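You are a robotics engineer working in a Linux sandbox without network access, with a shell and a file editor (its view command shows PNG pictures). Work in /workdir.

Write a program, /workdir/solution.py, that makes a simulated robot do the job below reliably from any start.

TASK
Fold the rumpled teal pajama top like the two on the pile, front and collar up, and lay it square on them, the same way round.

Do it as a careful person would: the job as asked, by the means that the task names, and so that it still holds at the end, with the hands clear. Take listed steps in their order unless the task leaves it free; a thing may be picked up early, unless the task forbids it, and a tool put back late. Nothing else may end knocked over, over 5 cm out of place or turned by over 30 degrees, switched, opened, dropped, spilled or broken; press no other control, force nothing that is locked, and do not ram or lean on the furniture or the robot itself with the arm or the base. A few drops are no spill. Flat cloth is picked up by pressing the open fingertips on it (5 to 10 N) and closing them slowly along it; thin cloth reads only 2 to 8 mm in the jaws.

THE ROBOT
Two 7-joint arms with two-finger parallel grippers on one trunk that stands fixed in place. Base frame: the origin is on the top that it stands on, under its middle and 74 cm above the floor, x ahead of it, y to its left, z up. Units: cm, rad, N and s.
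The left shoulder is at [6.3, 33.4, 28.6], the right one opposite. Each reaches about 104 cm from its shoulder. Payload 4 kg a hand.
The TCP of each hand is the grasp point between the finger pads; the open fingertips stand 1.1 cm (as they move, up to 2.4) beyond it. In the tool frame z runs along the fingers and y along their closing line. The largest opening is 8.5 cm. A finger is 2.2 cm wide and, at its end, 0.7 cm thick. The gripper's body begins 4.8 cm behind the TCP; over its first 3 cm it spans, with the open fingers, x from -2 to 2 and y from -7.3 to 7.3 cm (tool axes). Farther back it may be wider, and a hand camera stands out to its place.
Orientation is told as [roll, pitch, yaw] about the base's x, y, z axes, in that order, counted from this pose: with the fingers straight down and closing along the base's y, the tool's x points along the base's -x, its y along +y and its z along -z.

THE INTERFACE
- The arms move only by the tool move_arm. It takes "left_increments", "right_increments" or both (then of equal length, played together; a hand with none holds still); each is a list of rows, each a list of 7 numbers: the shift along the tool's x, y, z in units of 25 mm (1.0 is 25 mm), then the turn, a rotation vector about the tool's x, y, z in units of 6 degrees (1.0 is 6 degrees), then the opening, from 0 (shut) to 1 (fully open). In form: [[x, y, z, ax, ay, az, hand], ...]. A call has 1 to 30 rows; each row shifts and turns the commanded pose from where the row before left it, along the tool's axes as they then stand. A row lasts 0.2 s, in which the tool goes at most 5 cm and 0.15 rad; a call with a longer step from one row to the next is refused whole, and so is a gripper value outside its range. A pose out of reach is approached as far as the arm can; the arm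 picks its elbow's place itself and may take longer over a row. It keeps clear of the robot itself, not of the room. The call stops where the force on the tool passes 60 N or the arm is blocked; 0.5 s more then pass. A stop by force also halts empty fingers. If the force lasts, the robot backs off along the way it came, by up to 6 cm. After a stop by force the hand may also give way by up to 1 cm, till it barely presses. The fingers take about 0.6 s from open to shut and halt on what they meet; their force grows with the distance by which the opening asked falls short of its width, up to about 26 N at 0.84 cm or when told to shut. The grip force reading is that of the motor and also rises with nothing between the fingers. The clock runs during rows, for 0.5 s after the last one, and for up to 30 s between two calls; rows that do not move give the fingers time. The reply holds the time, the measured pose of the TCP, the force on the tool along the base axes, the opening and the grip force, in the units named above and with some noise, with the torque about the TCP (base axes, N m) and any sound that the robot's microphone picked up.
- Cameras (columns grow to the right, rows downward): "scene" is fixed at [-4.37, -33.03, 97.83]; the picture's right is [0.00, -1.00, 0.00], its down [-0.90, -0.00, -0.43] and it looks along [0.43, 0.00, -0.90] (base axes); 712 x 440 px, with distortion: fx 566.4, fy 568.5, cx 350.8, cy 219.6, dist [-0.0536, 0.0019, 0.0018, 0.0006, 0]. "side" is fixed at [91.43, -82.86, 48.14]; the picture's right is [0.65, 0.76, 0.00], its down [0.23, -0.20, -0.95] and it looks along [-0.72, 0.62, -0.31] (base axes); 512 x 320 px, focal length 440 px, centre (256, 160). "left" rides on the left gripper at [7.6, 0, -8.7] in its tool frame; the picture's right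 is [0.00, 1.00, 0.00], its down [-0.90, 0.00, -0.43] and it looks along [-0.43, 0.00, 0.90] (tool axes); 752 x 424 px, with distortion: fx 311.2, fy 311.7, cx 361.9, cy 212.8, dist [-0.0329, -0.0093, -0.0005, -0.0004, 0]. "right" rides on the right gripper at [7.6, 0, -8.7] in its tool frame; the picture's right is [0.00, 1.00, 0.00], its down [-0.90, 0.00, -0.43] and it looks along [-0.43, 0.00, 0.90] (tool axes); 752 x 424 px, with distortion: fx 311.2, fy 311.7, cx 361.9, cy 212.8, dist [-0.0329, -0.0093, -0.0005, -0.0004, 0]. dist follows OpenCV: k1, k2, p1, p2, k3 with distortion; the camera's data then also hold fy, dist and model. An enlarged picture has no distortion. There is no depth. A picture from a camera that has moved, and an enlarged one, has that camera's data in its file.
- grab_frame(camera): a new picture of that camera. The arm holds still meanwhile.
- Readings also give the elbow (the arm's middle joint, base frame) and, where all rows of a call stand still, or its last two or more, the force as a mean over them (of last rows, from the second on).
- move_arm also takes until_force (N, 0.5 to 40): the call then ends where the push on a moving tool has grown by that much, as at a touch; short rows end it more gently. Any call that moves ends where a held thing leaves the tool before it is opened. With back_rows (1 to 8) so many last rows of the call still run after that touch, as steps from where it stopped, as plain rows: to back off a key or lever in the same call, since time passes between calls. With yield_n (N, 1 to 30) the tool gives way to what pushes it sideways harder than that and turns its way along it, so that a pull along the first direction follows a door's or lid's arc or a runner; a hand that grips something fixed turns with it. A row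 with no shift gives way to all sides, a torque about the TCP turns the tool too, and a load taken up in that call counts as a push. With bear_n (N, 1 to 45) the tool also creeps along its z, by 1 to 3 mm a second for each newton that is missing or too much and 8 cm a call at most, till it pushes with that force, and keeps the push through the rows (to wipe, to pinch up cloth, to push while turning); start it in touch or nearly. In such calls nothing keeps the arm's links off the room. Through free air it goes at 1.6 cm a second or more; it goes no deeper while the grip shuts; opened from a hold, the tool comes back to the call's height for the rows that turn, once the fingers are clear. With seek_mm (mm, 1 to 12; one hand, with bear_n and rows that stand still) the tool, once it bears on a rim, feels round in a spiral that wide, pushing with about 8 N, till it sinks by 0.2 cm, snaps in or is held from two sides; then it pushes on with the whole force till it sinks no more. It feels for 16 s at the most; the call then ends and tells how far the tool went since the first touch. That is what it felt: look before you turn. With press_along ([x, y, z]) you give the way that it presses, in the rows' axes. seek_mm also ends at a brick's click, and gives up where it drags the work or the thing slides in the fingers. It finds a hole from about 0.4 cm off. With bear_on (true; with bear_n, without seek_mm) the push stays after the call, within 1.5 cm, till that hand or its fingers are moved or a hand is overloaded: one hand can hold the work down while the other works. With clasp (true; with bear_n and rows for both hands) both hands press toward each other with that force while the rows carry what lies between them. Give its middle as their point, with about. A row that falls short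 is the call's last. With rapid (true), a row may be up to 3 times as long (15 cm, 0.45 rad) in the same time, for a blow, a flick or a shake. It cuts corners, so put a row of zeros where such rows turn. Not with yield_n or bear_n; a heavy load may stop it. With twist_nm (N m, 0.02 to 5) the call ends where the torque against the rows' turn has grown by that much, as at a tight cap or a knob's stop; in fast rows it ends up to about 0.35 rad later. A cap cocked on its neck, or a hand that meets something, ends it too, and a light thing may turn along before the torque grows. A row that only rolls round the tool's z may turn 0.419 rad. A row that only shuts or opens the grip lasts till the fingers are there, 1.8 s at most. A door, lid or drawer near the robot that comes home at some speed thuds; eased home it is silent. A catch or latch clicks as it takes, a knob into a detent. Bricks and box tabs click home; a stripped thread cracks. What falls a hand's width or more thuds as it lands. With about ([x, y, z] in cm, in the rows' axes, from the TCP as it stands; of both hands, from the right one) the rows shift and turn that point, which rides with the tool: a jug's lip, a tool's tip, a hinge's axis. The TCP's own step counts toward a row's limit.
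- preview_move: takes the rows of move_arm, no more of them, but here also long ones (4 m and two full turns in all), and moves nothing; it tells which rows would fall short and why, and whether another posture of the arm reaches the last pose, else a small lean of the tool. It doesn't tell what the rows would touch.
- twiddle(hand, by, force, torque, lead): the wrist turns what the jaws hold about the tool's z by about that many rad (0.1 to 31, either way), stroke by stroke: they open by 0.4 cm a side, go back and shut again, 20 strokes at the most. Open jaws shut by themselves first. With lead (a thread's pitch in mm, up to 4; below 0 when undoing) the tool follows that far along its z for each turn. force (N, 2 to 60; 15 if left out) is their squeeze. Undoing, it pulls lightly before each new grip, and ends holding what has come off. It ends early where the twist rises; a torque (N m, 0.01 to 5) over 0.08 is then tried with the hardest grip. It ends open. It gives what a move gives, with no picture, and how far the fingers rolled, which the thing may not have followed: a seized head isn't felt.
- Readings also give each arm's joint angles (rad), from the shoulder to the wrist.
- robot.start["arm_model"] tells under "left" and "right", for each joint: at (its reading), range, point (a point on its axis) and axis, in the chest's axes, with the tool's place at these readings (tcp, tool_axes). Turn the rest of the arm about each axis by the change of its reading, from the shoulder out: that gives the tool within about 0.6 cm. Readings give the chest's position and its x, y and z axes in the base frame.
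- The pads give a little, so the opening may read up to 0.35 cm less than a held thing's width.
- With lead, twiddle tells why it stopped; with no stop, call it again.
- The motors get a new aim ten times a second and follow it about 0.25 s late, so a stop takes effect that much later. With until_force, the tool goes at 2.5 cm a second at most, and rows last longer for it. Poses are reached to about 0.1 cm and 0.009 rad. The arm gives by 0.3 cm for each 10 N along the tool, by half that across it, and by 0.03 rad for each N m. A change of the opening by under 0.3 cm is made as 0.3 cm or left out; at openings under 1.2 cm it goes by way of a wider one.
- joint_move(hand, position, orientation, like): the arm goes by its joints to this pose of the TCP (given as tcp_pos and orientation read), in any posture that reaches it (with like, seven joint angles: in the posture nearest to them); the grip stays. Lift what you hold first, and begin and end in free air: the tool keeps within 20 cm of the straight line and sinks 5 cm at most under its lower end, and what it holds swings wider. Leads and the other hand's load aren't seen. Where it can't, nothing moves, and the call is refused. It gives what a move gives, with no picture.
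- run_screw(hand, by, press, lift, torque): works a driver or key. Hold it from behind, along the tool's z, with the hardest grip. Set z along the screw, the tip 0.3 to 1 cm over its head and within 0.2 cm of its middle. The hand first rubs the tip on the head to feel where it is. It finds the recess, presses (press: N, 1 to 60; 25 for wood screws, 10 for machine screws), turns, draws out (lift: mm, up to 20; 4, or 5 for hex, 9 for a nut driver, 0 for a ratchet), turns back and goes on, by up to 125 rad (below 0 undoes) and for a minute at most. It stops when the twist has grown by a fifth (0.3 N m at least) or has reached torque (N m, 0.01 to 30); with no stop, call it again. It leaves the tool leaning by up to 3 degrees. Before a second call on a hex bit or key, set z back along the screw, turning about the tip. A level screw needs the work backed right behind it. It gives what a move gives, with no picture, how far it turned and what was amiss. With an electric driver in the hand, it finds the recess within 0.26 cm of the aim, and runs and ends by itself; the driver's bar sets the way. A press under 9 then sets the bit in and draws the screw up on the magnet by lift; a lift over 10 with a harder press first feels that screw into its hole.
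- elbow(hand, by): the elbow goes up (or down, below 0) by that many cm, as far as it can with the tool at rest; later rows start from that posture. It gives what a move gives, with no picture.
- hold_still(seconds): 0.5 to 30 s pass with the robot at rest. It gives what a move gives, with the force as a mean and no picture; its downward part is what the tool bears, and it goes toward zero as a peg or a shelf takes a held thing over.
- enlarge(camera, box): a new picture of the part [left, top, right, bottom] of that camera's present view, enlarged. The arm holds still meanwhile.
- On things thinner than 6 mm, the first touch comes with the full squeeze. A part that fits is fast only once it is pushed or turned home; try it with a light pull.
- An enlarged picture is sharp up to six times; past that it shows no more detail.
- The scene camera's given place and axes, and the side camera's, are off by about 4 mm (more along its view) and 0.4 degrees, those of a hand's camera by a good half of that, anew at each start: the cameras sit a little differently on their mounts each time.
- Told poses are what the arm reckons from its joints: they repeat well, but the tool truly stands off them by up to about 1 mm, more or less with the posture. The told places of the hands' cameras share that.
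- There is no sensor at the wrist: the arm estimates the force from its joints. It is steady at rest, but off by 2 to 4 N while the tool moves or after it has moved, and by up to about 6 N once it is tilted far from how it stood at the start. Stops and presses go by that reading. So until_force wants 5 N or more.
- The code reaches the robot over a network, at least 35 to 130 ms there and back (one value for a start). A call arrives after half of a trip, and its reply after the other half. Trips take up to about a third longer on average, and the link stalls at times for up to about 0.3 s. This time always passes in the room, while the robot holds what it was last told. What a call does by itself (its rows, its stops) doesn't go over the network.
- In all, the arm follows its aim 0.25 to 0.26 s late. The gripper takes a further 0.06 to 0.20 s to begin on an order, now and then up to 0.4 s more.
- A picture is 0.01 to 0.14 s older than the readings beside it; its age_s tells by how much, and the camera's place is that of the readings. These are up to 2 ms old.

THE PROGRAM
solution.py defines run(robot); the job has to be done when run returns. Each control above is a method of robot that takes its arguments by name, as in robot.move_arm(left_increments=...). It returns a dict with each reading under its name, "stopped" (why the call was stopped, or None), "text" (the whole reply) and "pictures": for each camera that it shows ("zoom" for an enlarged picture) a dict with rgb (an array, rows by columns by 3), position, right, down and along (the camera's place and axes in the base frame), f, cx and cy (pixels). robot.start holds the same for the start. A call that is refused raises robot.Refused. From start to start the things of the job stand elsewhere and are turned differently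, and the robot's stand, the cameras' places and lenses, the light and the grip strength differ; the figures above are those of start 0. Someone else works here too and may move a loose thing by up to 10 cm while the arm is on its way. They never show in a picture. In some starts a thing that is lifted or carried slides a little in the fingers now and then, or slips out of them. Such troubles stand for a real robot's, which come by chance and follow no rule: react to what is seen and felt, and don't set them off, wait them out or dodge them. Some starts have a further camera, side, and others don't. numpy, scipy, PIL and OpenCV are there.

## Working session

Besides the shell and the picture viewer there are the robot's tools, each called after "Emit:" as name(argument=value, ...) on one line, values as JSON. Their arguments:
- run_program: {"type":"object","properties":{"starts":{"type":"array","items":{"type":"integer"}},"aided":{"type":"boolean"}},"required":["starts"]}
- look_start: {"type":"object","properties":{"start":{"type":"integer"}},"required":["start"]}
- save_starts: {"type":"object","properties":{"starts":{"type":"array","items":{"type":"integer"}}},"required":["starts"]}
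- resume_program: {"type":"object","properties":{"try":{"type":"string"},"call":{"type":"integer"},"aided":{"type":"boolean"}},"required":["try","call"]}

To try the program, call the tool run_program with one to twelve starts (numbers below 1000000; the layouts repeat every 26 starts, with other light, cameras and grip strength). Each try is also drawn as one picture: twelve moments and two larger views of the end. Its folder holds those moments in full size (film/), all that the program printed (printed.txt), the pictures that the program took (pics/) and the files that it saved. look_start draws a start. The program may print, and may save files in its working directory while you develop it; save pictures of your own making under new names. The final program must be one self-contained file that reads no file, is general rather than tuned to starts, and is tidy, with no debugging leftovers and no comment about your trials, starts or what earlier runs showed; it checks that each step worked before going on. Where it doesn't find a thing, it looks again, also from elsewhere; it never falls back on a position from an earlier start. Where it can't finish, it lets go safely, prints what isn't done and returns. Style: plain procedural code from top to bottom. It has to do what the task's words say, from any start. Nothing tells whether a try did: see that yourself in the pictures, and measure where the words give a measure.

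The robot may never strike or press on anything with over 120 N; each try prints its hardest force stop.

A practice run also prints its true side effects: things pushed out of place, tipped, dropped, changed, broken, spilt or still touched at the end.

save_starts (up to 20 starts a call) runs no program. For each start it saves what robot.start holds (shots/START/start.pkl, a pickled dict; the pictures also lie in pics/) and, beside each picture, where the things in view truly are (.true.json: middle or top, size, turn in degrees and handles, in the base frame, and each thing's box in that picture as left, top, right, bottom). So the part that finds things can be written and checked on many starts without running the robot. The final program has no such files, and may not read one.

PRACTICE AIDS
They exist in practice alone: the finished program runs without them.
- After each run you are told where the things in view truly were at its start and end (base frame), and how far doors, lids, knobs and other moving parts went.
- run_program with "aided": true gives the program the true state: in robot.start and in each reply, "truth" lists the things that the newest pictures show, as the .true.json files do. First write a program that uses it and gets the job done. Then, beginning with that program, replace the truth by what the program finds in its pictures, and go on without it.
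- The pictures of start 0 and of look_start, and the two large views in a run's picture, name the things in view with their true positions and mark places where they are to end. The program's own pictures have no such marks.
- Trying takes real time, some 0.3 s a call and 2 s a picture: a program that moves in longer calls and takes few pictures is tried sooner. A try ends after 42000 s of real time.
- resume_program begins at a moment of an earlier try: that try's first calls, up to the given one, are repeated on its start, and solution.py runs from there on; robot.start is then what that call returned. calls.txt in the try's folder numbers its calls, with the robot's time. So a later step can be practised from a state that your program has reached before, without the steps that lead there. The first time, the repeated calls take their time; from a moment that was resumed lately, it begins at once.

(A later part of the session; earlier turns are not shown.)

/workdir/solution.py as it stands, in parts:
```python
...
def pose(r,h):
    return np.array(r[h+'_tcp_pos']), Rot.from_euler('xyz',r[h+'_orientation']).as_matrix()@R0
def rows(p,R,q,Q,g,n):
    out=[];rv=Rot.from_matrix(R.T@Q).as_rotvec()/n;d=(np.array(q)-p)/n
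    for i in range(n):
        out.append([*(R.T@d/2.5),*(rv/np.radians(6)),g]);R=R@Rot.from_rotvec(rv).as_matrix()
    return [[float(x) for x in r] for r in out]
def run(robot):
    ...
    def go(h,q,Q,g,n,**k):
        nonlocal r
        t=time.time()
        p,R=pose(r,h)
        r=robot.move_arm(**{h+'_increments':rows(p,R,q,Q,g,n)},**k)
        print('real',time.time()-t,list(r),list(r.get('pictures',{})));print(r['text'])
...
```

View /tmp/a.jpg

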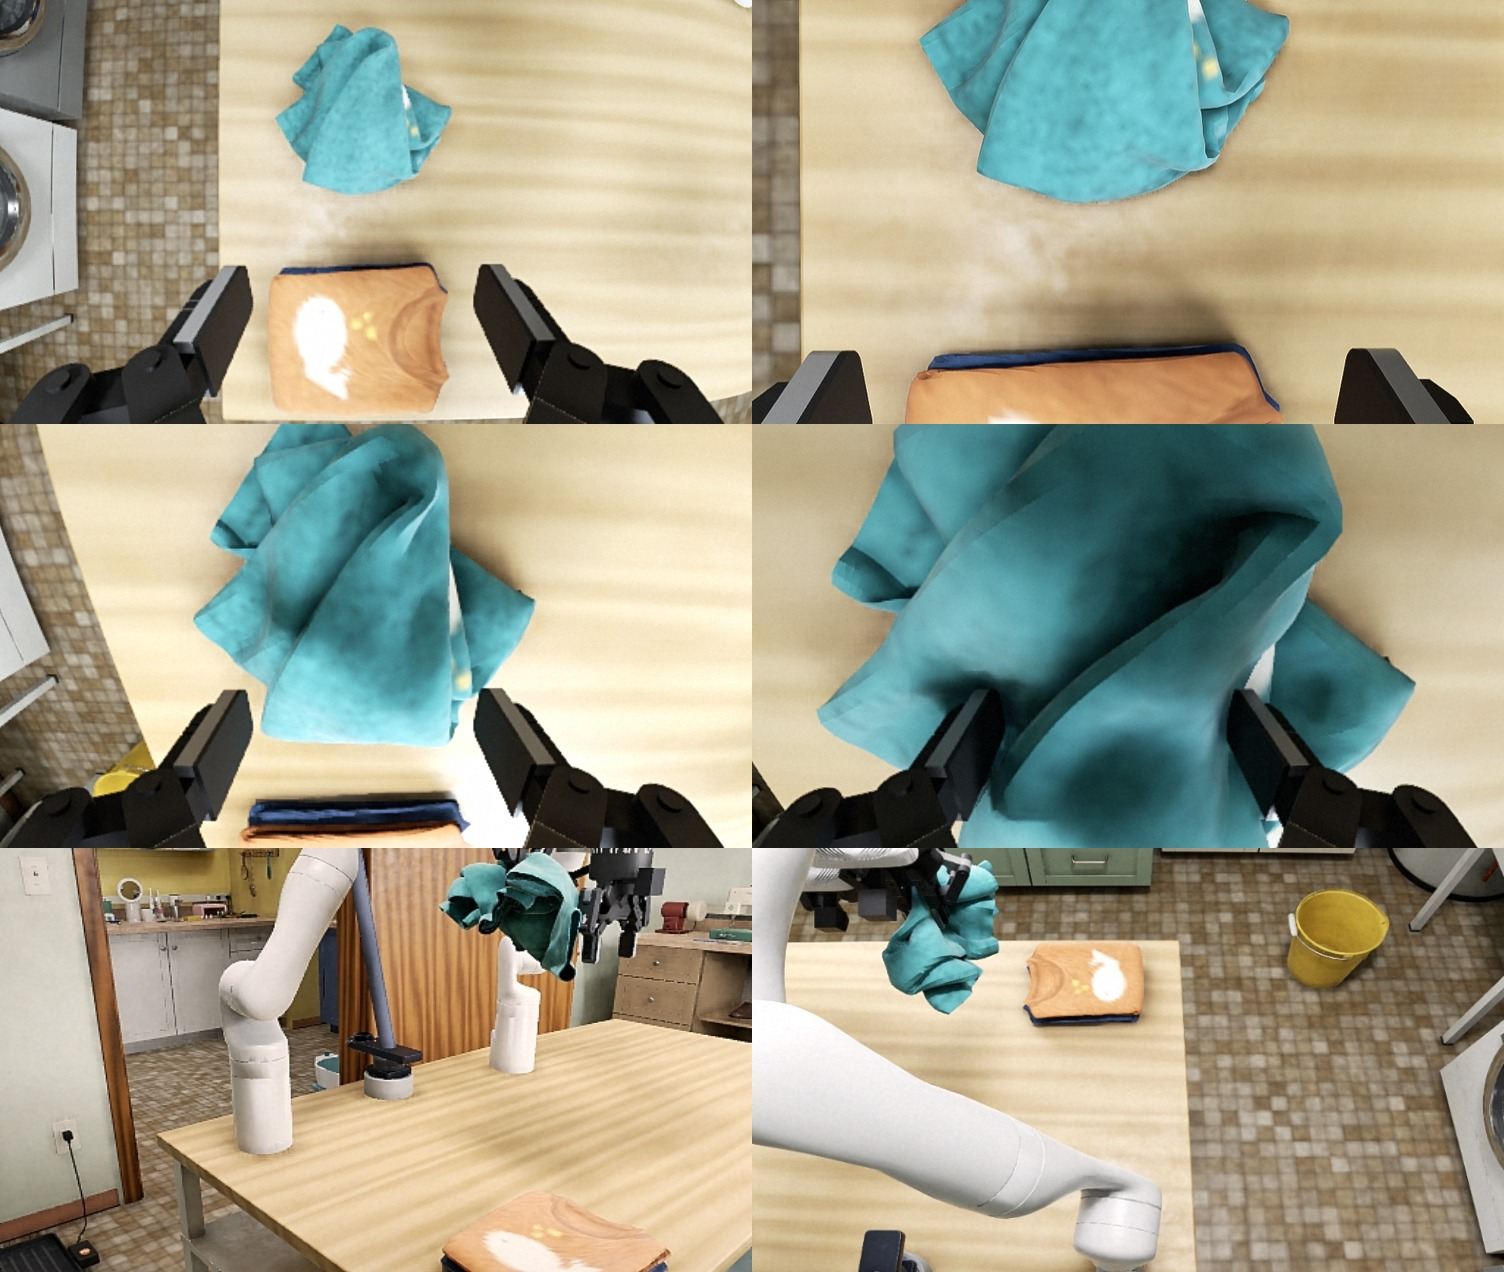

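```bash
cd /workdir/dev; cat > viz.py <<'EOF'
import numpy as np, cv2, json, pickle
def load(path):
    d=json.load(open(path[:-4]+'.json'))
    d={k:(np.array(v) if isinstance(v,list) else v) for k,v in d.items()}
    d['rgb']=cv2.imread(path)[...,::-1].copy();return d
def project(c,P):
    D=np.asarray(P,float)-c['position']
    z=D@c['along'];zz=np.maximum(z,1e-3);x=D@c['right']/zz;y=D@c['down']/zz
    r2=x*x+y*y;ok=(z>1)&(r2<2.6)
    if 'dist' in c:
        k1,k2,p1,p2,k3=c['dist'];s=1+k1*r2+k2*r2**2+k3*r2**3
        x,y=x*s+2*p1*x*y+p2*(r2+2*x*x),y*s+p1*(r2+2*y*y)+2*p2*x*y
    u=c['f']*x+c['cx'];v=c.get('fy',c['f'])*y+c['cy']
    return np.where(ok,u,-9),np.where(ok,v,-9)
def top(c,x0=-30,x1=110,y0=-95,y1=95,s=3,z=0):
    X,Y=np.meshgrid(np.arange(x1,x0,-1/s),np.arange(y1,y0,-1/s),indexing='ij')
    u,v=project(c,np.stack([X,Y,0*X+z],-1))
    return cv2.remap(c['rgb'],u.astype('f4'),v.astype('f4'),cv2.INTER_LINEAR)
def grid(ims,n):
    ims=list(ims)
    while len(ims)%n: ims.append(np.zeros_like(ims[0]))
    return np.vstack([np.hstack(ims[i:i+n]) for i in range(0,len(ims),n)])
def save(p,im): cv2.imwrite(p,im[...,::-1],[1,90])
EOF
python3 -c "
from viz import *
ims=[]
for s in range(26):
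    d=pickle.load(open(f'../shots/{s}/start.pkl','rb'))['pictures']
    out=None
    for c in ['scene','left','right','side']:
        t=top(d[c],s=2)
        h=cv2.cvtColor(t,cv2.COLOR_RGB2HSV)
        good=(h[...,1]>45)&(h[...,2]>125)|((h[...,0]>70)&(h[...,0]<100)&(h[...,1]>90))
        if out is None: out=t//3;have=np.zeros(t.shape[:2],bool)
        m=good&~have;out[m]=t[m];have|=m
    for x in range(-20,110,20): cv2.line(out,(0,(110-x)*2),(380,(110-x)*2),(90,90,255) if x else (255,0,0),1)
    for y in range(-80,95,20): cv2.line(out,((95-y)*2,0),((95-y)*2,280),(90,90,255) if y else (255,0,0),1)
    for y in (-33,33): cv2.circle(out,((95-y)*2,(110-6)*2),10,(255,0,255),2)
    cv2.putText(out,str(s),(5,25),0,.9,(255,255,0),2);ims.append(out)
save('/tmp/a.jpg',grid(ims,5))
"
```

```text
(no output)
```

View /tmp/a.jpg

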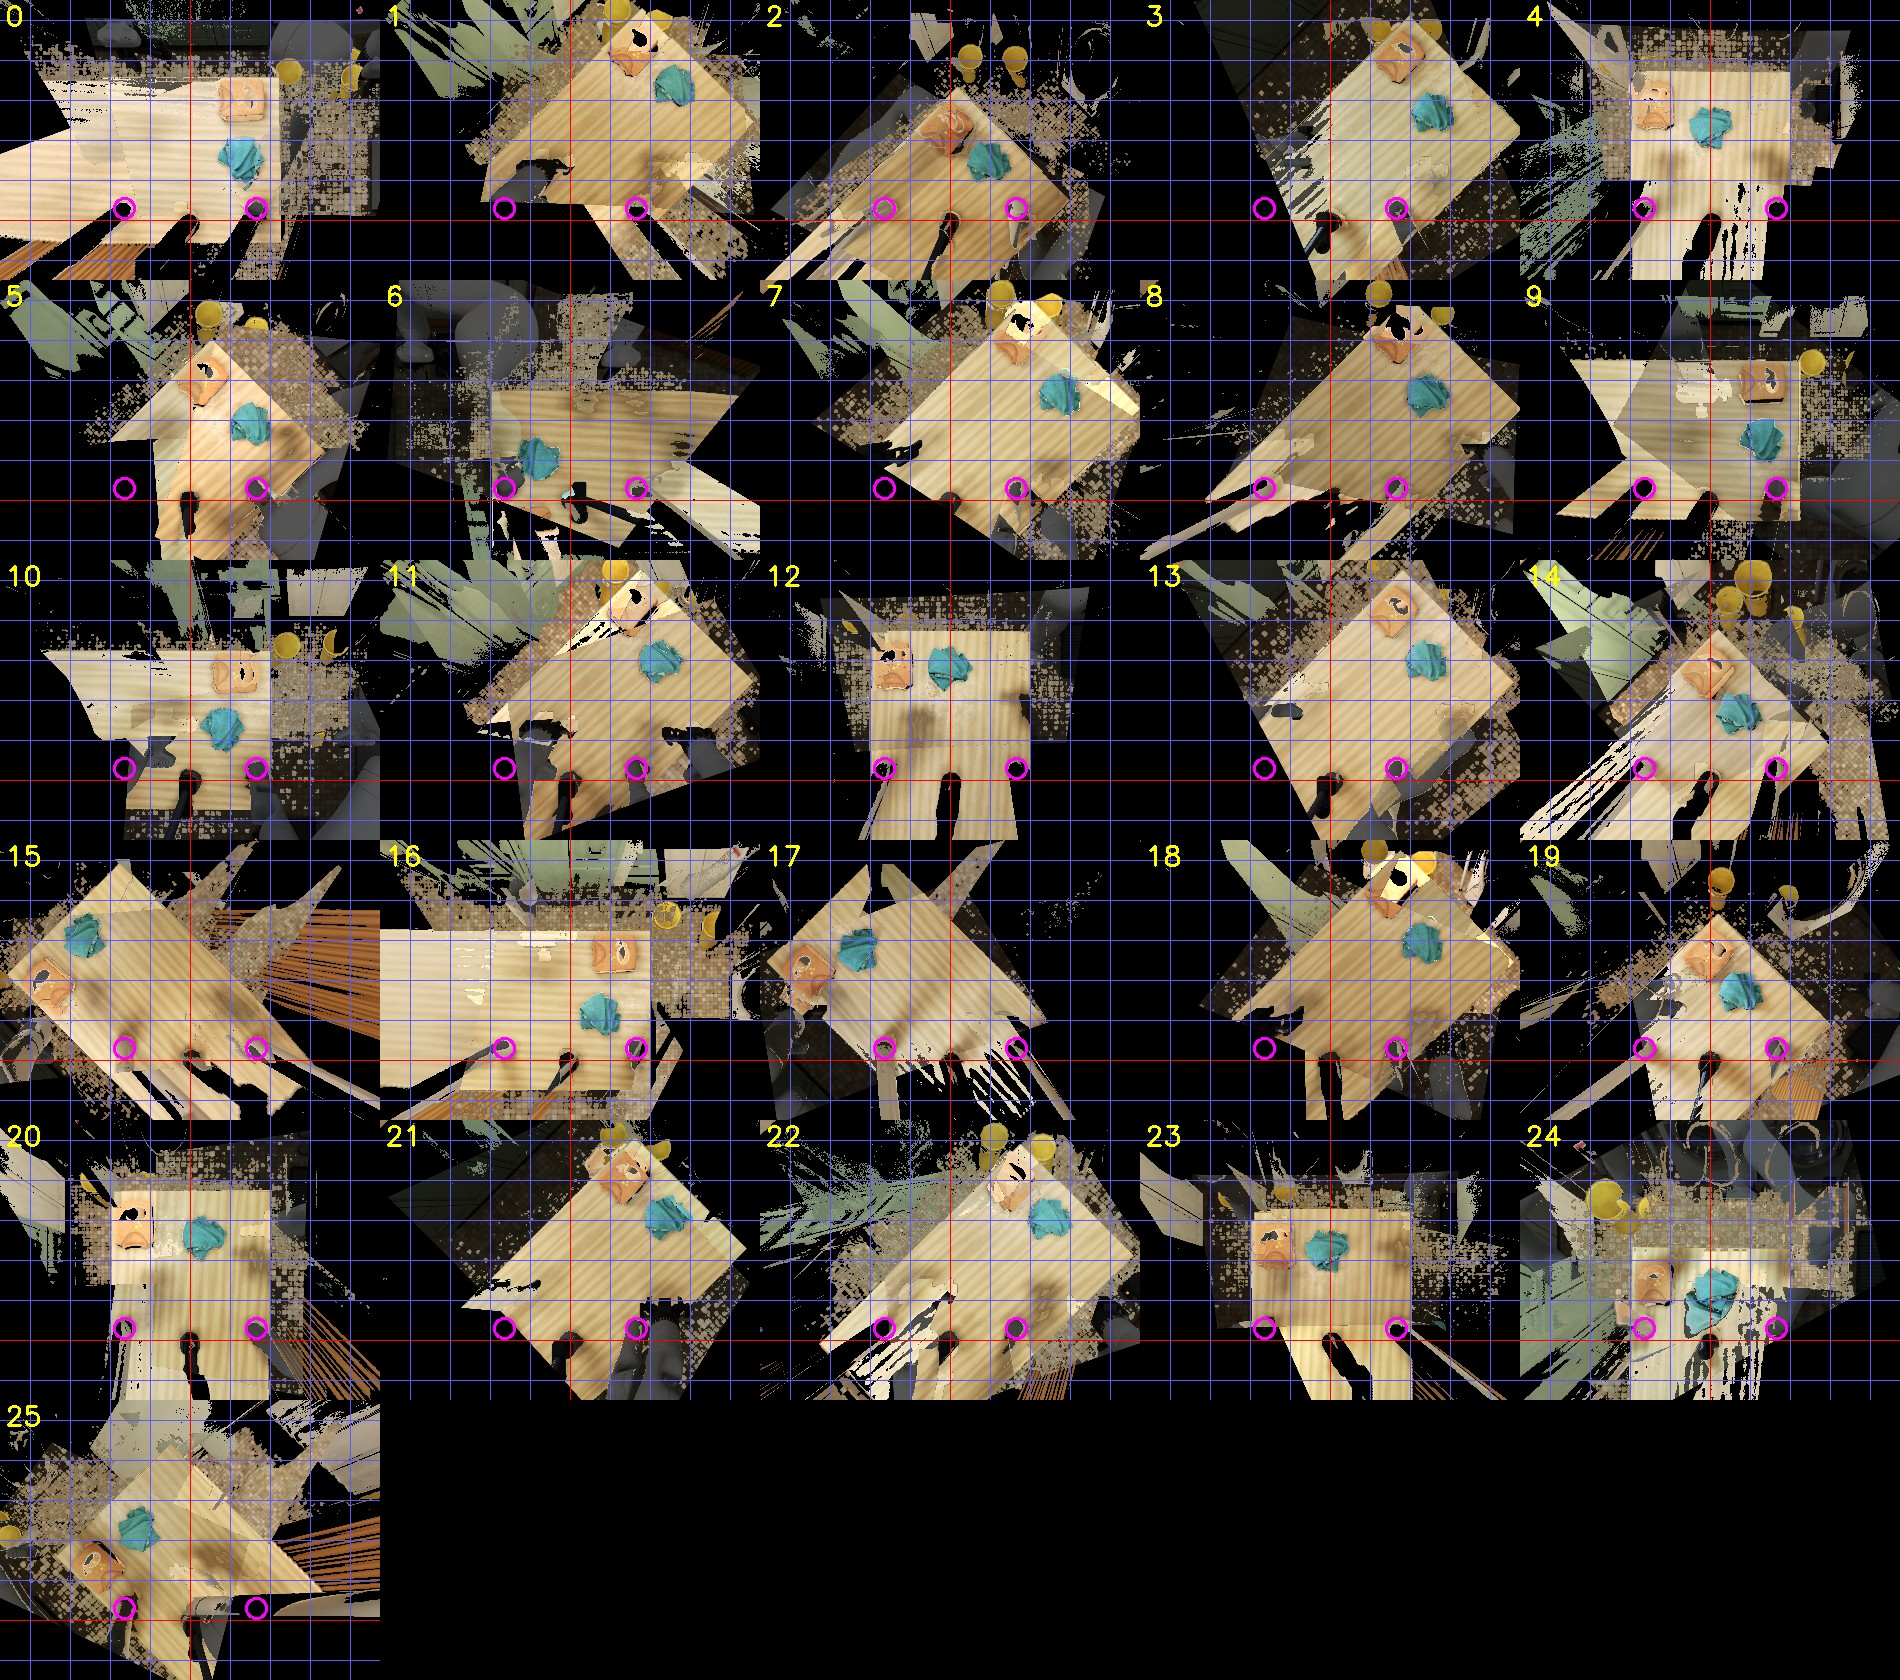

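```bash
cd /workdir/dev; cat > lib.py <<'EOF'
import time, json, os, pickle
import numpy as np, cv2
from scipy.spatial.transform import Rotation as Rot
from viz import *
R0=np.diag([-1.,1,-1])
A=np.array
def unit(v): v=A(v,float);return v/np.linalg.norm(v)
def dirn(deg): return A([np.cos(np.radians(deg)),np.sin(np.radians(deg)),0])
def ang(v): return np.degrees(np.arctan2(v[1],v[0]))
def ori(yaw=0,tilt=0,toward=None):
    """fingers down, turned by yaw; then leaned by tilt so that they point toward heading `toward`"""
    R=Rot.from_euler('z',yaw,degrees=True).as_matrix()@R0
    t=yaw if toward is None else toward
    return Rot.from_rotvec(dirn(t-90)*np.radians(tilt)).as_matrix()@R
def meas(r,h): return A(r[h+'_tcp_pos'],float), Rot.from_euler('xyz',r[h+'_orientation']).as_matrix()@R0
def tipz(gap): return 1.1+np.sqrt(5.7**2-(gap/2-.5)**2)-4.3
class Bot:
    def __init__(s,robot):
        s.robot=robot;s.r=robot.start;s.t0=time.time();s.n=0
        s.truth=s.r.get('truth')
        if 'left_tcp_pos' not in s.r: s.r=robot.hold_still(seconds=.5)
        s.cmd={h:[*meas(s.r,h),min(1,s.r[h+'_finger_gap']/8.5) if s.r[h+'_grasp_force']<10 else 0] for h in ('left','right')}
        print('start wall',time.strftime('%H:%M:%S'))
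    def plan(s,h,way,step,turn):
        p,R,g=s.cmd[h];out=[]
        for w in way:
            q=A(w['p'],float) if w.get('p') is not None else p+A(w.get('d',[0,0,0]),float)
            Q=w['R'] if w.get('R') is not None else R;G=w.get('g',g)
            rv=Rot.from_matrix(R.T@Q).as_rotvec()
            n=max(w.get('n',1),int(np.ceil(np.linalg.norm(q-p)/w.get('step',step))),int(np.ceil(np.linalg.norm(rv)/turn)))
            out.append((p,R,g,q,rv,G,n,w.get('ramp',False)));p,R,g=q,Q,G
        return out
    def move(s,left=None,right=None,step=4.8,turn=.145,tag='',**kw):
        if kw.get('rapid'): step*=2.5 if step==4.8 else 1;turn*=2
        ways={h:(w if isinstance(w,list) else [w]) for h,w in (('left',left),('right',right)) if w is not None}
        pl={h:s.plan(h,w,step,turn) for h,w in ways.items()}
        K=max(len(v) for v in pl.values())
        ns=[max(v[k][6] for v in pl.values() if k<len(v)) for k in range(K)]
        poses={}
        for h,v in pl.items():
            L=[]
            for k,n in enumerate(ns):
                if k>=len(v): L+=[L[-1]]*n;continue
                p,R,g,q,rv,G,_,ramp=v[k]
                for i in range(1,n+1): L.append((p+(q-p)*i/n,R@Rot.from_rotvec(rv*i/n).as_matrix(),g+(G-g)*i/n if ramp else G))
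            poses[h]=L
        N=sum(ns)
        for a in range(0,N,30):
            args={}
            for h,L in poses.items():
                p,R,_=s.cmd[h];rows=[]
                for q,Q,G in L[a:a+30]:
                    rows.append([float(x) for x in (*(R.T@(q-p)/2.5),*(Rot.from_matrix(R.T@Q).as_rotvec()/np.radians(6)),np.clip(G,0,1))]);p,R=q,Q
                args[h+'_increments']=rows;s.cmd[h]=[p,R,G]
            t=time.time();t0=s.r['time']
            s.r=s.robot.move_arm(**args,**kw);s.report(tag,t,t0,poses,len(rows))
            if s.r['stopped']: break
        return s.r
    def report(s,tag,t,t0,hands,n=0):
        r=s.r;s.truth=r.get('truth') or s.truth
        print(f"[{tag}] t={r['time']:.1f} (+{r['time']-t0:.1f}, {n} rows) real {time.time()-t:.0f}s",r['stopped'] or '')
        for h in hands:
            p,R=meas(r,h);e=p-s.cmd[h][0];ea=np.linalg.norm(Rot.from_matrix(R.T@s.cmd[h][1]).as_rotvec())
            print('   ',h,p,'err',e.round(2),round(ea,3),'F',r[h+'_force'],'gap',r[h+'_finger_gap'],r[h+'_grasp_force'],'q',np.round(r[h+'_joint angles'],1))
            if np.linalg.norm(e)>1 or ea>.06 or r['stopped']: s.cmd[h][:2]=p,R
        for l in r['text'].split('\n'):
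            if not l.startswith(('left_','right_','time','chest')) and 'joints allow' not in l: print('    !',l[:250])
    def pic(s,cam,name=None):
        x=s.robot.grab_frame(camera=cam);c=x['pictures'][cam];s.truth=x.get('truth') or s.truth
        T=s.shirt()
        if T and name: print('    pic',name,'own',T['own_corners'],'neck',T['neck'],'open',T['lies_open'],'top',T['top_z'])
        if name:
            s.n+=1;pickle.dump((c,T),open(f'p{s.n:02d}_{name}.pkl','wb'))
        return c
    def shirt(s):
        for t in s.truth or []:
            if t['name'].startswith('teal'): return t
def heap_frame(T):
    """map from start 0's heap coordinates to this start's"""
    a=A([[31.8,-31.1],[29.9,-25.2],[37.1,-23.6],[18.3,-28.0],[27.8,-20.6]]);b=A(T['own_corners']+[T['neck']])[:,:2]
    za=(a-a.mean(0))@[1,1j];zb=(b-b.mean(0))@[1,1j];th=np.angle(np.sum(zb*za.conj()))
    def f(p): z=((A(p[:2])-a.mean(0))@[1,1j])*np.exp(1j*th);return A([z.real+b.mean(0)[0],z.imag+b.mean(0)[1],0])
    return f,np.degrees(th)
def near(a,ref,per=180): return (a-ref+per/2)%per-per/2+ref
EOF
python3 -c "
from lib import *
c=load('../runs/003_start0/pics/006_right.png');c2=load('../runs/003_start0/pics/002_right.png')
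ims=[]
for cc in (c,c2):
    t=top(cc,14,44,-41,-11,25,z=1)
    for x in range(15,44,5): cv2.line(t,(0,(44-x)*25),(750,(44-x)*25),(255,0,0),1);cv2.putText(t,str(x),(0,(44-x)*25),0,.6,(0,0,0),2)
    for y in range(-40,-11,5): cv2.line(t,((-11-y)*25,0),((-11-y)*25,750),(255,0,0),1);cv2.putText(t,str(y),((-11-y)*25,20),0,.6,(0,0,0),2)
    for i,p in enumerate([[31.8,-31.1],[29.9,-25.2],[37.1,-23.6],[18.3,-28.0],[27.8,-20.6]]): cv2.putText(t,'o%d'%i,(int((-11-p[1])*25)-6,int((44-p[0])*25)+6),0,.7,(255,255,0),2)
    ims.append(t)
save('/tmp/a.jpg',grid(ims,2))
for s in range(26):
    T=json.load(open(f'../shots/{s}/pics/000_scene.true.json'))['things'][0]
    f,th=heap_frame(T);print(s,round(th),f([18.3,-28]).round(1),T['own_corners'][3],end=' | ')
"
```

```text
0 0 [ 18.3 -28.    0. ] [18.3, -28.0, 0.2] | 1 40 [ 59.1 -59.6   0. ] [59.1, -59.6, 0.2] | 2 57 [ 24.8 -29.4   0. ] [24.8, -29.4, 0.2] | 3 51 [ 47.5 -60.7   0. ] [47.5, -60.7, 0.2] | 4 113 [52.9 -9.8  0. ] [52.9, -9.8, 0.2] | 5 38 [ 30.  -38.7   0. ] [30.0, -38.7, 0.2] | 6 -155 [29.9 23.2  0. ] [29.9, 23.2, 0.2] | 7 38 [ 45.9 -62.7   0. ] [45.9, -62.7, 0.2] | 8 74 [ 51.2 -59.6   0. ] [51.2, -59.5, 0.2] | 9 9 [ 19.3 -30.2   0. ] [19.3, -30.2, 0.2] | 10 -6 [ 14.6 -16.6   0. ] [14.6, -16.6, 0.2] | 11 79 [ 59.3 -56.    0. ] [59.3, -56.0, 0.2] | 12 76 [ 55.3 -10.9   0. ] [55.3, -10.9, 0.2] | 13 42 [ 52.5 -56.1   0. ] [52.5, -56.1, 0.2] | 14 64 [ 28.9 -25.2   0. ] [28.9, -25.2, 0.2] | 15 154 [72.4 49.6  0. ] [72.4, 49.6, 0.2] | 16 33 [ 14.1 -22.7   0. ] [14.1, -22.7, 0.2] | 17 136 [64.9 39.2  0. ] [64.9, 39.2, 0.2] | 18 35 [ 50.9 -54.4   0. ] [50.9, -54.4, 0.2] | 19 54 [ 29.3 -25.3   0. ] [29.3, -25.3, 0.2] | 20 87 [ 52.8 -17.9   0. ] [52.8, -17.9, 0.2] | 21 74 [ 60.3 -58.6   0. ] [60.3, -58.6, 0.2] | 22 58 [ 56.1 -60.    0.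 ] [56.1, -60.0, 0.2] | 23 114 [50.5 -7.3  0. ] [50.5, -7.3, 0.2] | 24 102 [ 28.4 -13.5   0. ] [28.4, -13.5, 0.2] | 25 157 [56.5 23.3  0. ] [56.5, 23.3, 0.2] | 
```

View /tmp/a.jpg

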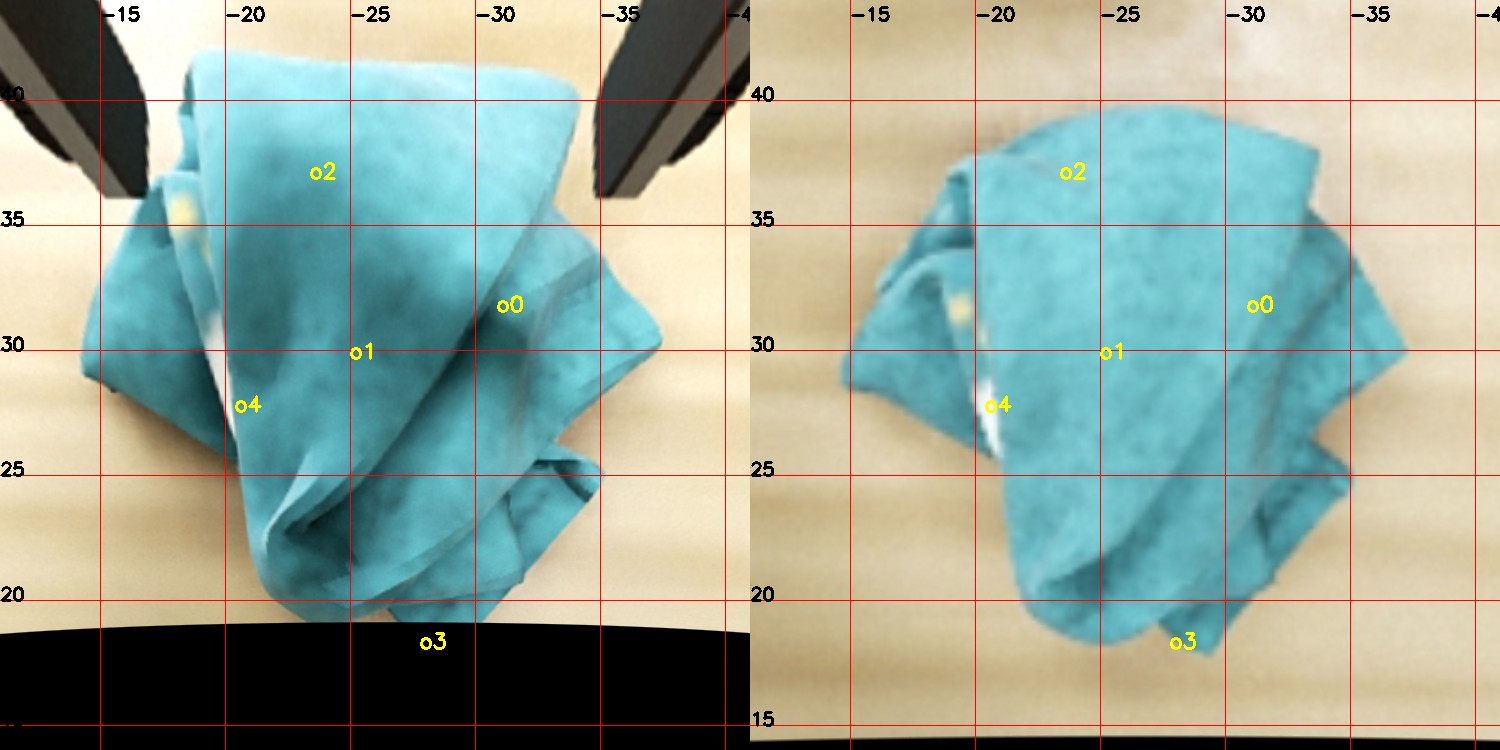

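```bash
cd /workdir; cat > solution.py <<'EOF'
import sys; sys.path.insert(0,'/workdir/dev')
from lib import *
def run(robot):
    b=Bot(robot);T=b.shirt();f,th=heap_frame(T)
    v={40:0,51:1,38:2,42:3}[round(th)]
    # point, outward heading, finger-tip height
    P,out,zt=[((19.8,-29.0),200,0),((29.6,-16.3),95,0),((30.0,-35.2),-90,0),((21.5,-23.5),160,4.0)][v]
    p=f(P);yaw=near(out+th,30);print('variant',v,p,yaw)
    R=ori(yaw);g=4/8.5
    camR=ori(-90,65)
    b.move(right=[dict(p=p+[0,0,12],R=R,g=g)],left=[dict(p=[52,35,40],R=camR)],tag='over')
    b.pic('right','before')
    b.move(right=[dict(p=p+[0,0,zt+4]),dict(p=p+[0,0,zt+tipz(4)-.1],n=2)],tag='down')
    b.move(right=[dict(g=0,n=4,ramp=True)],tag='shut')
    b.pic('right','shut')
    b.move(right=[dict(d=[0,0,25]),dict(p=[55,-20,68],R=ori(yaw,70,20))],tag='lift')
    b.pic('left','hang');b.pic('side','hang')
    b.move(right=[dict(d=[0,0,6]),dict(d=[0,0,0]),dict(d=[0,0,-8]),dict(d=[0,0,0]),dict(d=[0,0,8]),dict(d=[0,0,0]),dict(d=[0,0,-6]),dict(n=3)],rapid=True,tag='shake')
    b.pic('left','hang2');b.pic('side','hang2')
    print('end wall',time.strftime('%H:%M:%S'))
EOF
```

```text
(no output)
```

Emit:
run_program(starts=[1,3,7,13], aided=true)

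```text
start 1: the program ran to its end; ended at 20 s after 11 calls; force stops 0; side effects: pajama top is still touched; picture: runs/004_start1/film.png
truly, at the start (base frame, cm): teal pajama top middle [66.9, -50.0, 2.2], its own corners (two of the hem, then the upper outer ends) [[71.4, -53.3, 0.3], [66.2, -50.0, 0.2], [70.7, -44.1, 0.1], [59.1, -59.6, 0.2]], the middle of its top edge [61.6, -47.8, 0.2], 22% lying open
truly, at the end (base frame, cm): teal pajama top middle [58.2, -19.0, 38.6], its own corners (two of the hem, then the upper outer ends) [[55.5, -16.2, 32.0], [56.3, -22.2, 16.3], [59.1, -15.1, 18.9], [56.7, -19.7, 66.3]], the middle of its top edge [51.0, -19.6, 41.3], 13% lying open
start wall 17:09:09
variant 0 [ 60.88526682 -59.38661247   0.        ] 59.975224096963586
[over] t=4.1 (+4.1, 13 rows) real 3s 
    left [50.64 26.61 39.2 ] err [-1.36 -8.39 -0.8 ] 0.399 F [2.2, -4.2, -1.5] gap 8.51 0.1 q [-0.5  1.6 -3.   1.6  1.3  2.   3.1]
    right [ 58.21 -57.15  15.07] err [-2.68  2.24  3.07] 0.164 F [0.1, -3.4, 1.5] gap 4.0 0.0 q [-0.1  0.8  0.7  1.2 -0.5  1.2 -1.5]
    ! left hand out of reach, approached as far as the arm can: row 11 (row 11: joint 6, 7 at its end (1 is at the shoulder); short by 2.4 cm and 0.105 rad)
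    pic before own [[71.4, -53.3, 0.3], [66.2, -50.0, 0.2], [70.7, -44.1, 0.1], [59.1, -59.6, 0.2]] neck [61.6, -47.8, 0.2] open 0.22 top 6.5
[down] t=5.8 (+1.7, 5 rows) real 9s 
    right [ 61.04 -59.54   2.73] err [ 0.15 -0.15  0.53] 0.009 F [0.2, -3.3, 9.3] gap 4.05 0.7 q [-0.2  1.1  0.6  1.2 -0.6  1.1 -1.4]
[shut] t=12.4 (+6.6, 4 rows) real 119s 
    right [ 61.09 -59.48   2.77] err [ 0.2  -0.09  0.57] 0.014 F [-3.1, -2.4, 9.2] gap 0.29 11.6 q [-0.2  1.   0.6  1.2 -0.6  1.1 -1.4]
    pic shut own [[71.7, -53.5, 0.3], [66.2, -50.0, 0.2], [70.7, -44.1, 0.1], [60.5, -60.2, 0.2]] neck [61.6, -47.9, 0.2] open 0.21 top 6.3
[lift] t=16.8 (+4.4, 18 rows) real 72s 
    right [ 54.54 -19.76  67.94] err [-0.46  0.24 -0.06] 0.004 F [-1.9, -2.3, -4.9] gap 0.29 10.6 q [ 0.4 -0.2  0.1  1.5 -0.2  0.6 -2.2]
    pic hang own [[53.4, -13.0, 32.7], [53.0, -18.5, 16.7], [56.6, -10.8, 19.6], [56.7, -19.6, 66.3]] neck [50.0, -17.2, 41.7] open 0.13 top 67.7
    pic hang own [[53.4, -13.7, 32.5], [53.3, -18.8, 16.8], [56.9, -11.5, 19.5], [56.7, -19.6, 66.3]] neck [50.0, -17.8, 41.7] open 0.14 top 67.7
[shake] t=19.9 (+3.1, 10 rows) real 27s 
    right [ 54.53 -19.88  67.92] err [-0.47  0.12 -0.08] 0.009 F [-4.4, -0.7, -2.9] gap 0.29 10.5 q [ 0.4 -0.2  0.1  1.5 -0.2  0.6 -2.2]
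    pic hang2 own [[55.6, -16.3, 32.0], [56.4, -21.8, 16.3], [59.1, -15.1, 19.0], [56.7, -19.7, 66.3]] neck [51.2, -19.7, 41.3] open 0.13 top 67.8
    pic hang2 own [[55.5, -16.2, 32.0], [56.3, -22.1, 16.3], [59.1, -15.1, 18.9], [56.7, -19.7, 66.3]] neck [51.1, -19.6, 41.3] open 0.13 top 67.8
end wall 17:13:10

start 3: the program ran to its end; ended at 16 s after 11 calls; force stops 0; side effects: pajama top is still touched; picture: runs/004_start3/film.png
truly, at the start (base frame, cm): teal pajama top middle [53.3, -49.8, 2.2], its own corners (two of the hem, then the upper outer ends) [[58.3, -52.1, 0.3], [52.6, -49.9, 0.2], [55.8, -43.3, 0.1], [47.5, -60.7, 0.2]], the middle of its top edge [47.6, -48.7, 0.2], 22% lying open
truly, at the end (base frame, cm): teal pajama top middle [57.8, -21.9, 45.7], its own corners (two of the hem, then the upper outer ends) [[56.1, -23.5, 28.0], [60.0, -19.4, 22.7], [53.6, -21.9, 36.6], [54.6, -27.4, 50.3]], the middle of its top edge [56.5, -23.1, 61.9], 12% lying open
start wall 17:09:09
variant 1 [ 45.40343023 -44.58779275   0.        ] -33.62632030601932
[over] t=5.0 (+5.0, 13 rows) real 4s 
    left [50.55 26.08 37.35] err [-1.45 -8.92 -2.65] 0.382 F [1.2, -1.5, 0.0] gap 8.53 0.1 q [-0.5  1.7 -3.   1.6  1.3  2.   3.1]
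    right [ 43.94 -45.71  15.32] err [-1.46 -1.12  3.32] 0.088 F [1.3, 0.3, -1.3] gap 4.04 0.1 q [ 0.1  0.4  0.6  1.9 -0.3  0.9 -3. ]
    ! left hand out of reach, approached as far as the arm can: row 11 (row 11: joint 6, 7 at its end (1 is at the shoulder); short by 2.4 cm and 0.105 rad)
    pic before own [[58.3, -52.1, 0.3], [52.6, -49.9, 0.2], [55.8, -43.3, 0.1], [47.5, -60.7, 0.2]] neck [47.6, -48.7, 0.2] open 0.22 top 6.5
[down] t=6.7 (+1.7, 5 rows) real 10s 
    right [ 45.49 -44.55   2.6 ] err [0.09 0.04 0.4 ] 0.007 F [-0.6, 1.4, 10.6] gap 4.08 1.4 q [ 0.1  0.7  0.5  2.  -0.7  0.6 -2.7]
[shut] t=9.7 (+3.0, 4 rows) real 47s 
    right [ 45.56 -44.56   2.7 ] err [0.16 0.03 0.5 ] 0.012 F [0.7, 1.5, 10.9] gap 0.4 33.4 q [ 0.1  0.7  0.5  2.  -0.7  0.6 -2.7]
    pic shut own [[58.3, -52.1, 0.3], [52.6, -49.9, 0.2], [55.6, -43.2, 0.1], [47.5, -60.7, 0.2]] neck [47.6, -48.0, 0.2] open 0.21 top 6.4
[lift] t=14.4 (+4.7, 17 rows) real 86s 
    right [ 54.06 -22.04  64.69] err [-0.94 -2.04 -3.31] 0.101 F [-1.0, -0.4, -4.6] gap 0.4 33.2 q [ 1.3  0.6  2.5  1.5 -1.5  1.6 -3.1]
    ! right hand out of reach, approached as far as the arm can: row 17 (row 17: joint 7 at its end (1 is at the shoulder); short by 4.0 cm and 0.105 rad)
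    pic hang own [[56.2, -23.6, 27.9], [60.3, -19.7, 22.6], [53.5, -22.1, 36.6], [54.4, -27.3, 50.3]] neck [56.4, -23.1, 61.8] open 0.12 top 66.0
    pic hang own [[56.0, -23.4, 27.9], [60.0, -19.4, 22.7], [53.9, -22.0, 36.5], [54.5, -27.4, 50.3]] neck [56.4, -23.1, 61.8] open 0.12 top 66.0
[shake] t=15.5 (+1.1, 10 rows) real 17s 
    right [ 54.04 -22.04  64.74] err [-0.02  0.    0.05] 0.01 F [-1.8, -0.1, -4.1] gap 0.4 33.8 q [ 1.3  0.6  2.5  1.5 -1.5  1.6 -3.1]
    ! right hand out of reach, approached as far as the arm can: row 1 (row 1: joint 7 at its end (1 is at the shoulder); short by 5.9 cm and 0.0 rad)
    pic hang2 own [[56.2, -23.6, 28.0], [60.0, -19.5, 22.7], [53.6, -21.9, 36.6], [54.6, -27.4, 50.3]] neck [56.5, -23.1, 61.9] open 0.12 top 66.1
    pic hang2 own [[56.1, -23.5, 28.0], [60.0, -19.4, 22.7], [53.6, -21.9, 36.6], [54.6, -27.4, 50.3]] neck [56.5, -23.1, 61.9] open 0.12 top 66.1
end wall 17:12:07

start 7: the program ran to its end; ended at 16 s after 11 calls; force stops 0; side effects: pajama top is still touched; picture: runs/004_start7/film.png
truly, at the start (base frame, cm): teal pajama top middle [54.0, -53.5, 2.2], its own corners (two of the hem, then the upper outer ends) [[58.4, -56.9, 0.3], [53.3, -53.4, 0.2], [58.0, -47.8, 0.1], [45.9, -62.7, 0.2]], the middle of its top edge [48.8, -51.1, 0.2], 22% lying open
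truly, at the end (base frame, cm): teal pajama top middle [56.3, -34.8, 27.6], its own corners (two of the hem, then the upper outer ends) [[60.7, -36.1, 43.5], [66.5, -33.4, 35.5], [54.7, -24.5, 10.8], [61.5, -40.7, 14.7]], the middle of its top edge [55.8, -37.6, 10.5], 12% lying open
start wall 17:09:09
variant 2 [ 59.51195462 -61.25805045   0.        ] -52.17185466941032
[over] t=4.7 (+4.7, 13 rows) real 4s 
    left [50.51 26.69 39.2 ] err [-1.49 -8.31 -0.8 ] 0.386 F [2.6, -1.3, 0.8] gap 8.51 0.0 q [-0.5  1.6 -3.   1.6  1.3  2.1  3.1]
    right [ 55.87 -59.75  15.59] err [-3.64  1.51  3.59] 0.143 F [-0.8, -0.1, -0.2] gap 4.03 0.0 q [-0.1  0.8  0.8  1.3 -0.6  1.2 -3. ]
    ! left hand out of reach, approached as far as the arm can: row 11 (row 11: joint 6, 7 at its end (1 is at the shoulder); short by 2.3 cm and 0.105 rad)
    pic before own [[58.4, -56.9, 0.3], [53.3, -53.4, 0.2], [58.0, -47.8, 0.1], [45.9, -62.7, 0.2]] neck [48.8, -51.1, 0.2] open 0.22 top 6.5
[down] t=6.4 (+1.7, 5 rows) real 9s 
    right [ 59.58 -61.27   2.57] err [ 0.07 -0.01  0.37] 0.007 F [-2.4, -0.5, 5.9] gap 4.09 0.7 q [-0.2  1.1  0.7  1.2 -0.7  1.1 -3. ]
[shut] t=9.4 (+3.0, 4 rows) real 46s 
    right [ 59.77 -61.25   2.78] err [0.26 0.01 0.58] 0.012 F [0.1, 0.8, 6.8] gap 0.39 28.2 q [-0.2  1.1  0.7  1.2 -0.7  1.1 -3. ]
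    pic shut own [[58.4, -57.1, 0.1], [53.3, -53.4, 0.2], [58.0, -47.8, 0.1], [45.9, -62.8, 0.2]] neck [48.8, -51.1, 0.2] open 0.21 top 6.6
[lift] t=13.8 (+4.4, 19 rows) real 69s 
    right [ 56.55 -36.77  51.48] err [  1.55 -16.77 -16.52] 0.5 F [-1.5, 0.6, -1.5] gap 0.36 28.8 q [ 0.6  0.7  2.2  1.4 -1.5  2.  -3.1]
    ! right hand out of reach, approached as far as the arm can: row 14 (row 14: joint 6, 7 at its end (1 is at the shoulder); short by 1.2 cm and 0.035 rad)
    pic hang own [[60.7, -36.2, 43.2], [66.5, -33.7, 35.1], [53.3, -23.6, 10.8], [60.9, -40.2, 14.1]] neck [55.2, -36.8, 10.1] open 0.12 top 51.1
    pic hang own [[60.7, -36.2, 43.2], [66.5, -33.9, 35.1], [53.2, -23.4, 10.9], [60.4, -40.5, 14.1]] neck [54.9, -36.7, 10.2] open 0.12 top 51.1
[shake] t=15.5 (+1.7, 10 rows) real 25s 
    right [ 56.42 -36.7   51.84] err [-0.13  0.07  0.36] 0.01 F [-0.6, 0.6, -1.6] gap 0.36 28.7 q [ 0.6  0.7  2.2  1.4 -1.5  2.  -3.1]
    ! right hand out of reach, approached as far as the arm can: row 1 (row 1: joint 6, 7 at its end (1 is at the shoulder); short by 5.7 cm and 0.0 rad)
    pic hang2 own [[60.7, -36.1, 43.5], [66.5, -33.6, 35.5], [54.7, -24.5, 10.8], [61.3, -40.8, 14.6]] neck [55.7, -37.6, 10.5] open 0.12 top 51.4
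    pic hang2 own [[60.7, -36.1, 43.5], [66.5, -33.5, 35.5], [54.7, -24.5, 10.8], [61.5, -40.7, 14.6]] neck [55.8, -37.6, 10.5] open 0.12 top 51.4
end wall 17:11:52

start 13: the program ran to its end; ended at 30 s after 11 calls; force stops 0; side effects: pajama top is still touched; picture: runs/004_start13/film.png
truly, at the start (base frame, cm): teal pajama top middle [60.0, -46.3, 2.2], its own corners (two of the hem, then the upper outer ends) [[64.6, -49.4, 0.3], [59.3, -46.3, 0.2], [63.5, -40.3, 0.1], [52.5, -56.1, 0.2]], the middle of its top edge [54.6, -44.3, 0.2], 22% lying open
truly, at the end (base frame, cm): teal pajama top middle [58.3, -18.6, 54.5], its own corners (two of the hem, then the upper outer ends) [[54.3, -21.5, 47.2], [58.0, -19.1, 45.6], [64.6, -18.1, 41.3], [52.2, -22.5, 43.0]], the middle of its top edge [57.1, -13.6, 45.6], 14% lying open
start wall 17:09:09
variant 3 [ 51.86885031 -50.64947088   0.        ] 21.994235045527603
[over] t=4.8 (+4.8, 13 rows) real 4s 
    left [52.35 25.19 38.31] err [ 0.35 -9.81 -1.69] 0.428 F [2.3, -0.4, -0.1] gap 8.52 0.1 q [-0.5  1.6 -2.9  1.6  1.4  2.1  3.1]
    right [ 50.74 -52.19  14.08] err [-1.13 -1.54  2.08] 0.065 F [-0.7, -0.7, 0.4] gap 4.0 0.0 q [-0.3  0.6  0.2  1.6 -0.2  1.  -2.3]
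    ! left hand out of reach, approached as far as the arm can: row 11 (row 11: joint 6, 7 at its end (1 is at the shoulder); short by 3.3 cm and 0.14 rad)
    pic before own [[64.6, -49.4, 0.3], [59.3, -46.3, 0.2], [63.5, -40.3, 0.1], [52.5, -56.1, 0.2]] neck [54.6, -44.3, 0.2] open 0.22 top 6.5
[down] t=6.4 (+1.6, 4 rows) real 5s 
    right [ 51.83 -50.67   6.23] err [-0.04 -0.02  0.03] 0.0 F [-1.0, 2.8, 1.5] gap 4.0 0.0 q [-0.2  0.7  0.2  1.7 -0.2  0.8 -2.3]
[shut] t=22.6 (+16.2, 4 rows) real 214s 
    right [ 51.84 -50.68   6.27] err [-0.03 -0.03  0.07] 0.005 F [-1.4, 2.3, 0.9] gap 0.28 10.0 q [-0.2  0.7  0.2  1.7 -0.2  0.8 -2.3]
    pic shut own [[64.6, -49.4, 0.3], [59.3, -46.3, 0.2], [63.5, -40.3, 0.1], [52.5, -56.1, 0.1]] neck [54.6, -44.3, 0.2] open 0.22 top 6.4
[lift] t=26.6 (+4.0, 16 rows) real 40s 
    right [ 54.62 -20.16  68.16] err [-0.38 -0.16  0.16] 0.005 F [-1.4, 2.0, -1.7] gap 0.28 9.7 q [ 0.  -0.2 -0.1  1.5 -0.4  0.7 -2.7]
    pic hang own [[54.9, -22.8, 47.5], [58.5, -20.2, 45.9], [64.4, -18.8, 41.3], [53.0, -24.3, 43.5]] neck [56.8, -15.0, 45.4] open 0.14 top 68.9
    pic hang own [[54.3, -23.4, 47.7], [58.1, -21.2, 46.0], [64.0, -20.7, 41.4], [52.0, -24.8, 43.8]] neck [57.1, -15.8, 45.3] open 0.13 top 68.9
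[shake] t=29.8 (+3.2, 10 rows) real 27s 
    right [ 54.59 -20.17  68.17] err [-0.41 -0.17  0.17] 0.006 F [0.6, 2.3, -1.4] gap 0.28 9.2 q [-0.  -0.2 -0.1  1.5 -0.4  0.7 -2.7]
    pic hang2 own [[54.4, -21.5, 47.2], [58.1, -19.1, 45.6], [64.7, -18.1, 41.3], [52.3, -22.3, 43.0]] neck [57.2, -13.6, 45.6] open 0.15 top 68.9
    pic hang2 own [[54.3, -21.5, 47.2], [58.0, -19.1, 45.6], [64.6, -18.1, 41.3], [52.2, -22.5, 43.0]] neck [57.1, -13.6, 45.6] open 0.15 top 68.9
end wall 17:14:09
```

```bash
cd /workdir/dev; cat > show.py <<'EOF'
import sys,glob,pickle
from viz import *
# usage: show.py ncols width globs...
n=int(sys.argv[1]);W=int(sys.argv[2]);ims=[]
for g in sys.argv[3:]:
    for f in sorted(glob.glob('/workdir/runs/'+g)):
        im=pickle.load(open(f,'rb'))[0]['rgb'] if f.endswith('pkl') else cv2.imread(f)[...,::-1]
        H=int(W*.58);s=min(W/im.shape[1],H/im.shape[0]);im=cv2.resize(im,None,fx=s,fy=s,interpolation=cv2.INTER_AREA)
        o=np.zeros((H,W,3),'u1');o[:im.shape[0],:im.shape[1]]=im[:H,:W]
        cv2.putText(o,f.split('runs/')[1].replace('start','').rsplit('.',1)[0],(3,14),0,.5,(255,0,0),2);ims.append(o)
save('/tmp/a.jpg',grid(ims,n))
EOF
python3 show.py 3 640 '004_start*/p0[256]*'
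```

```text
(no output)
```

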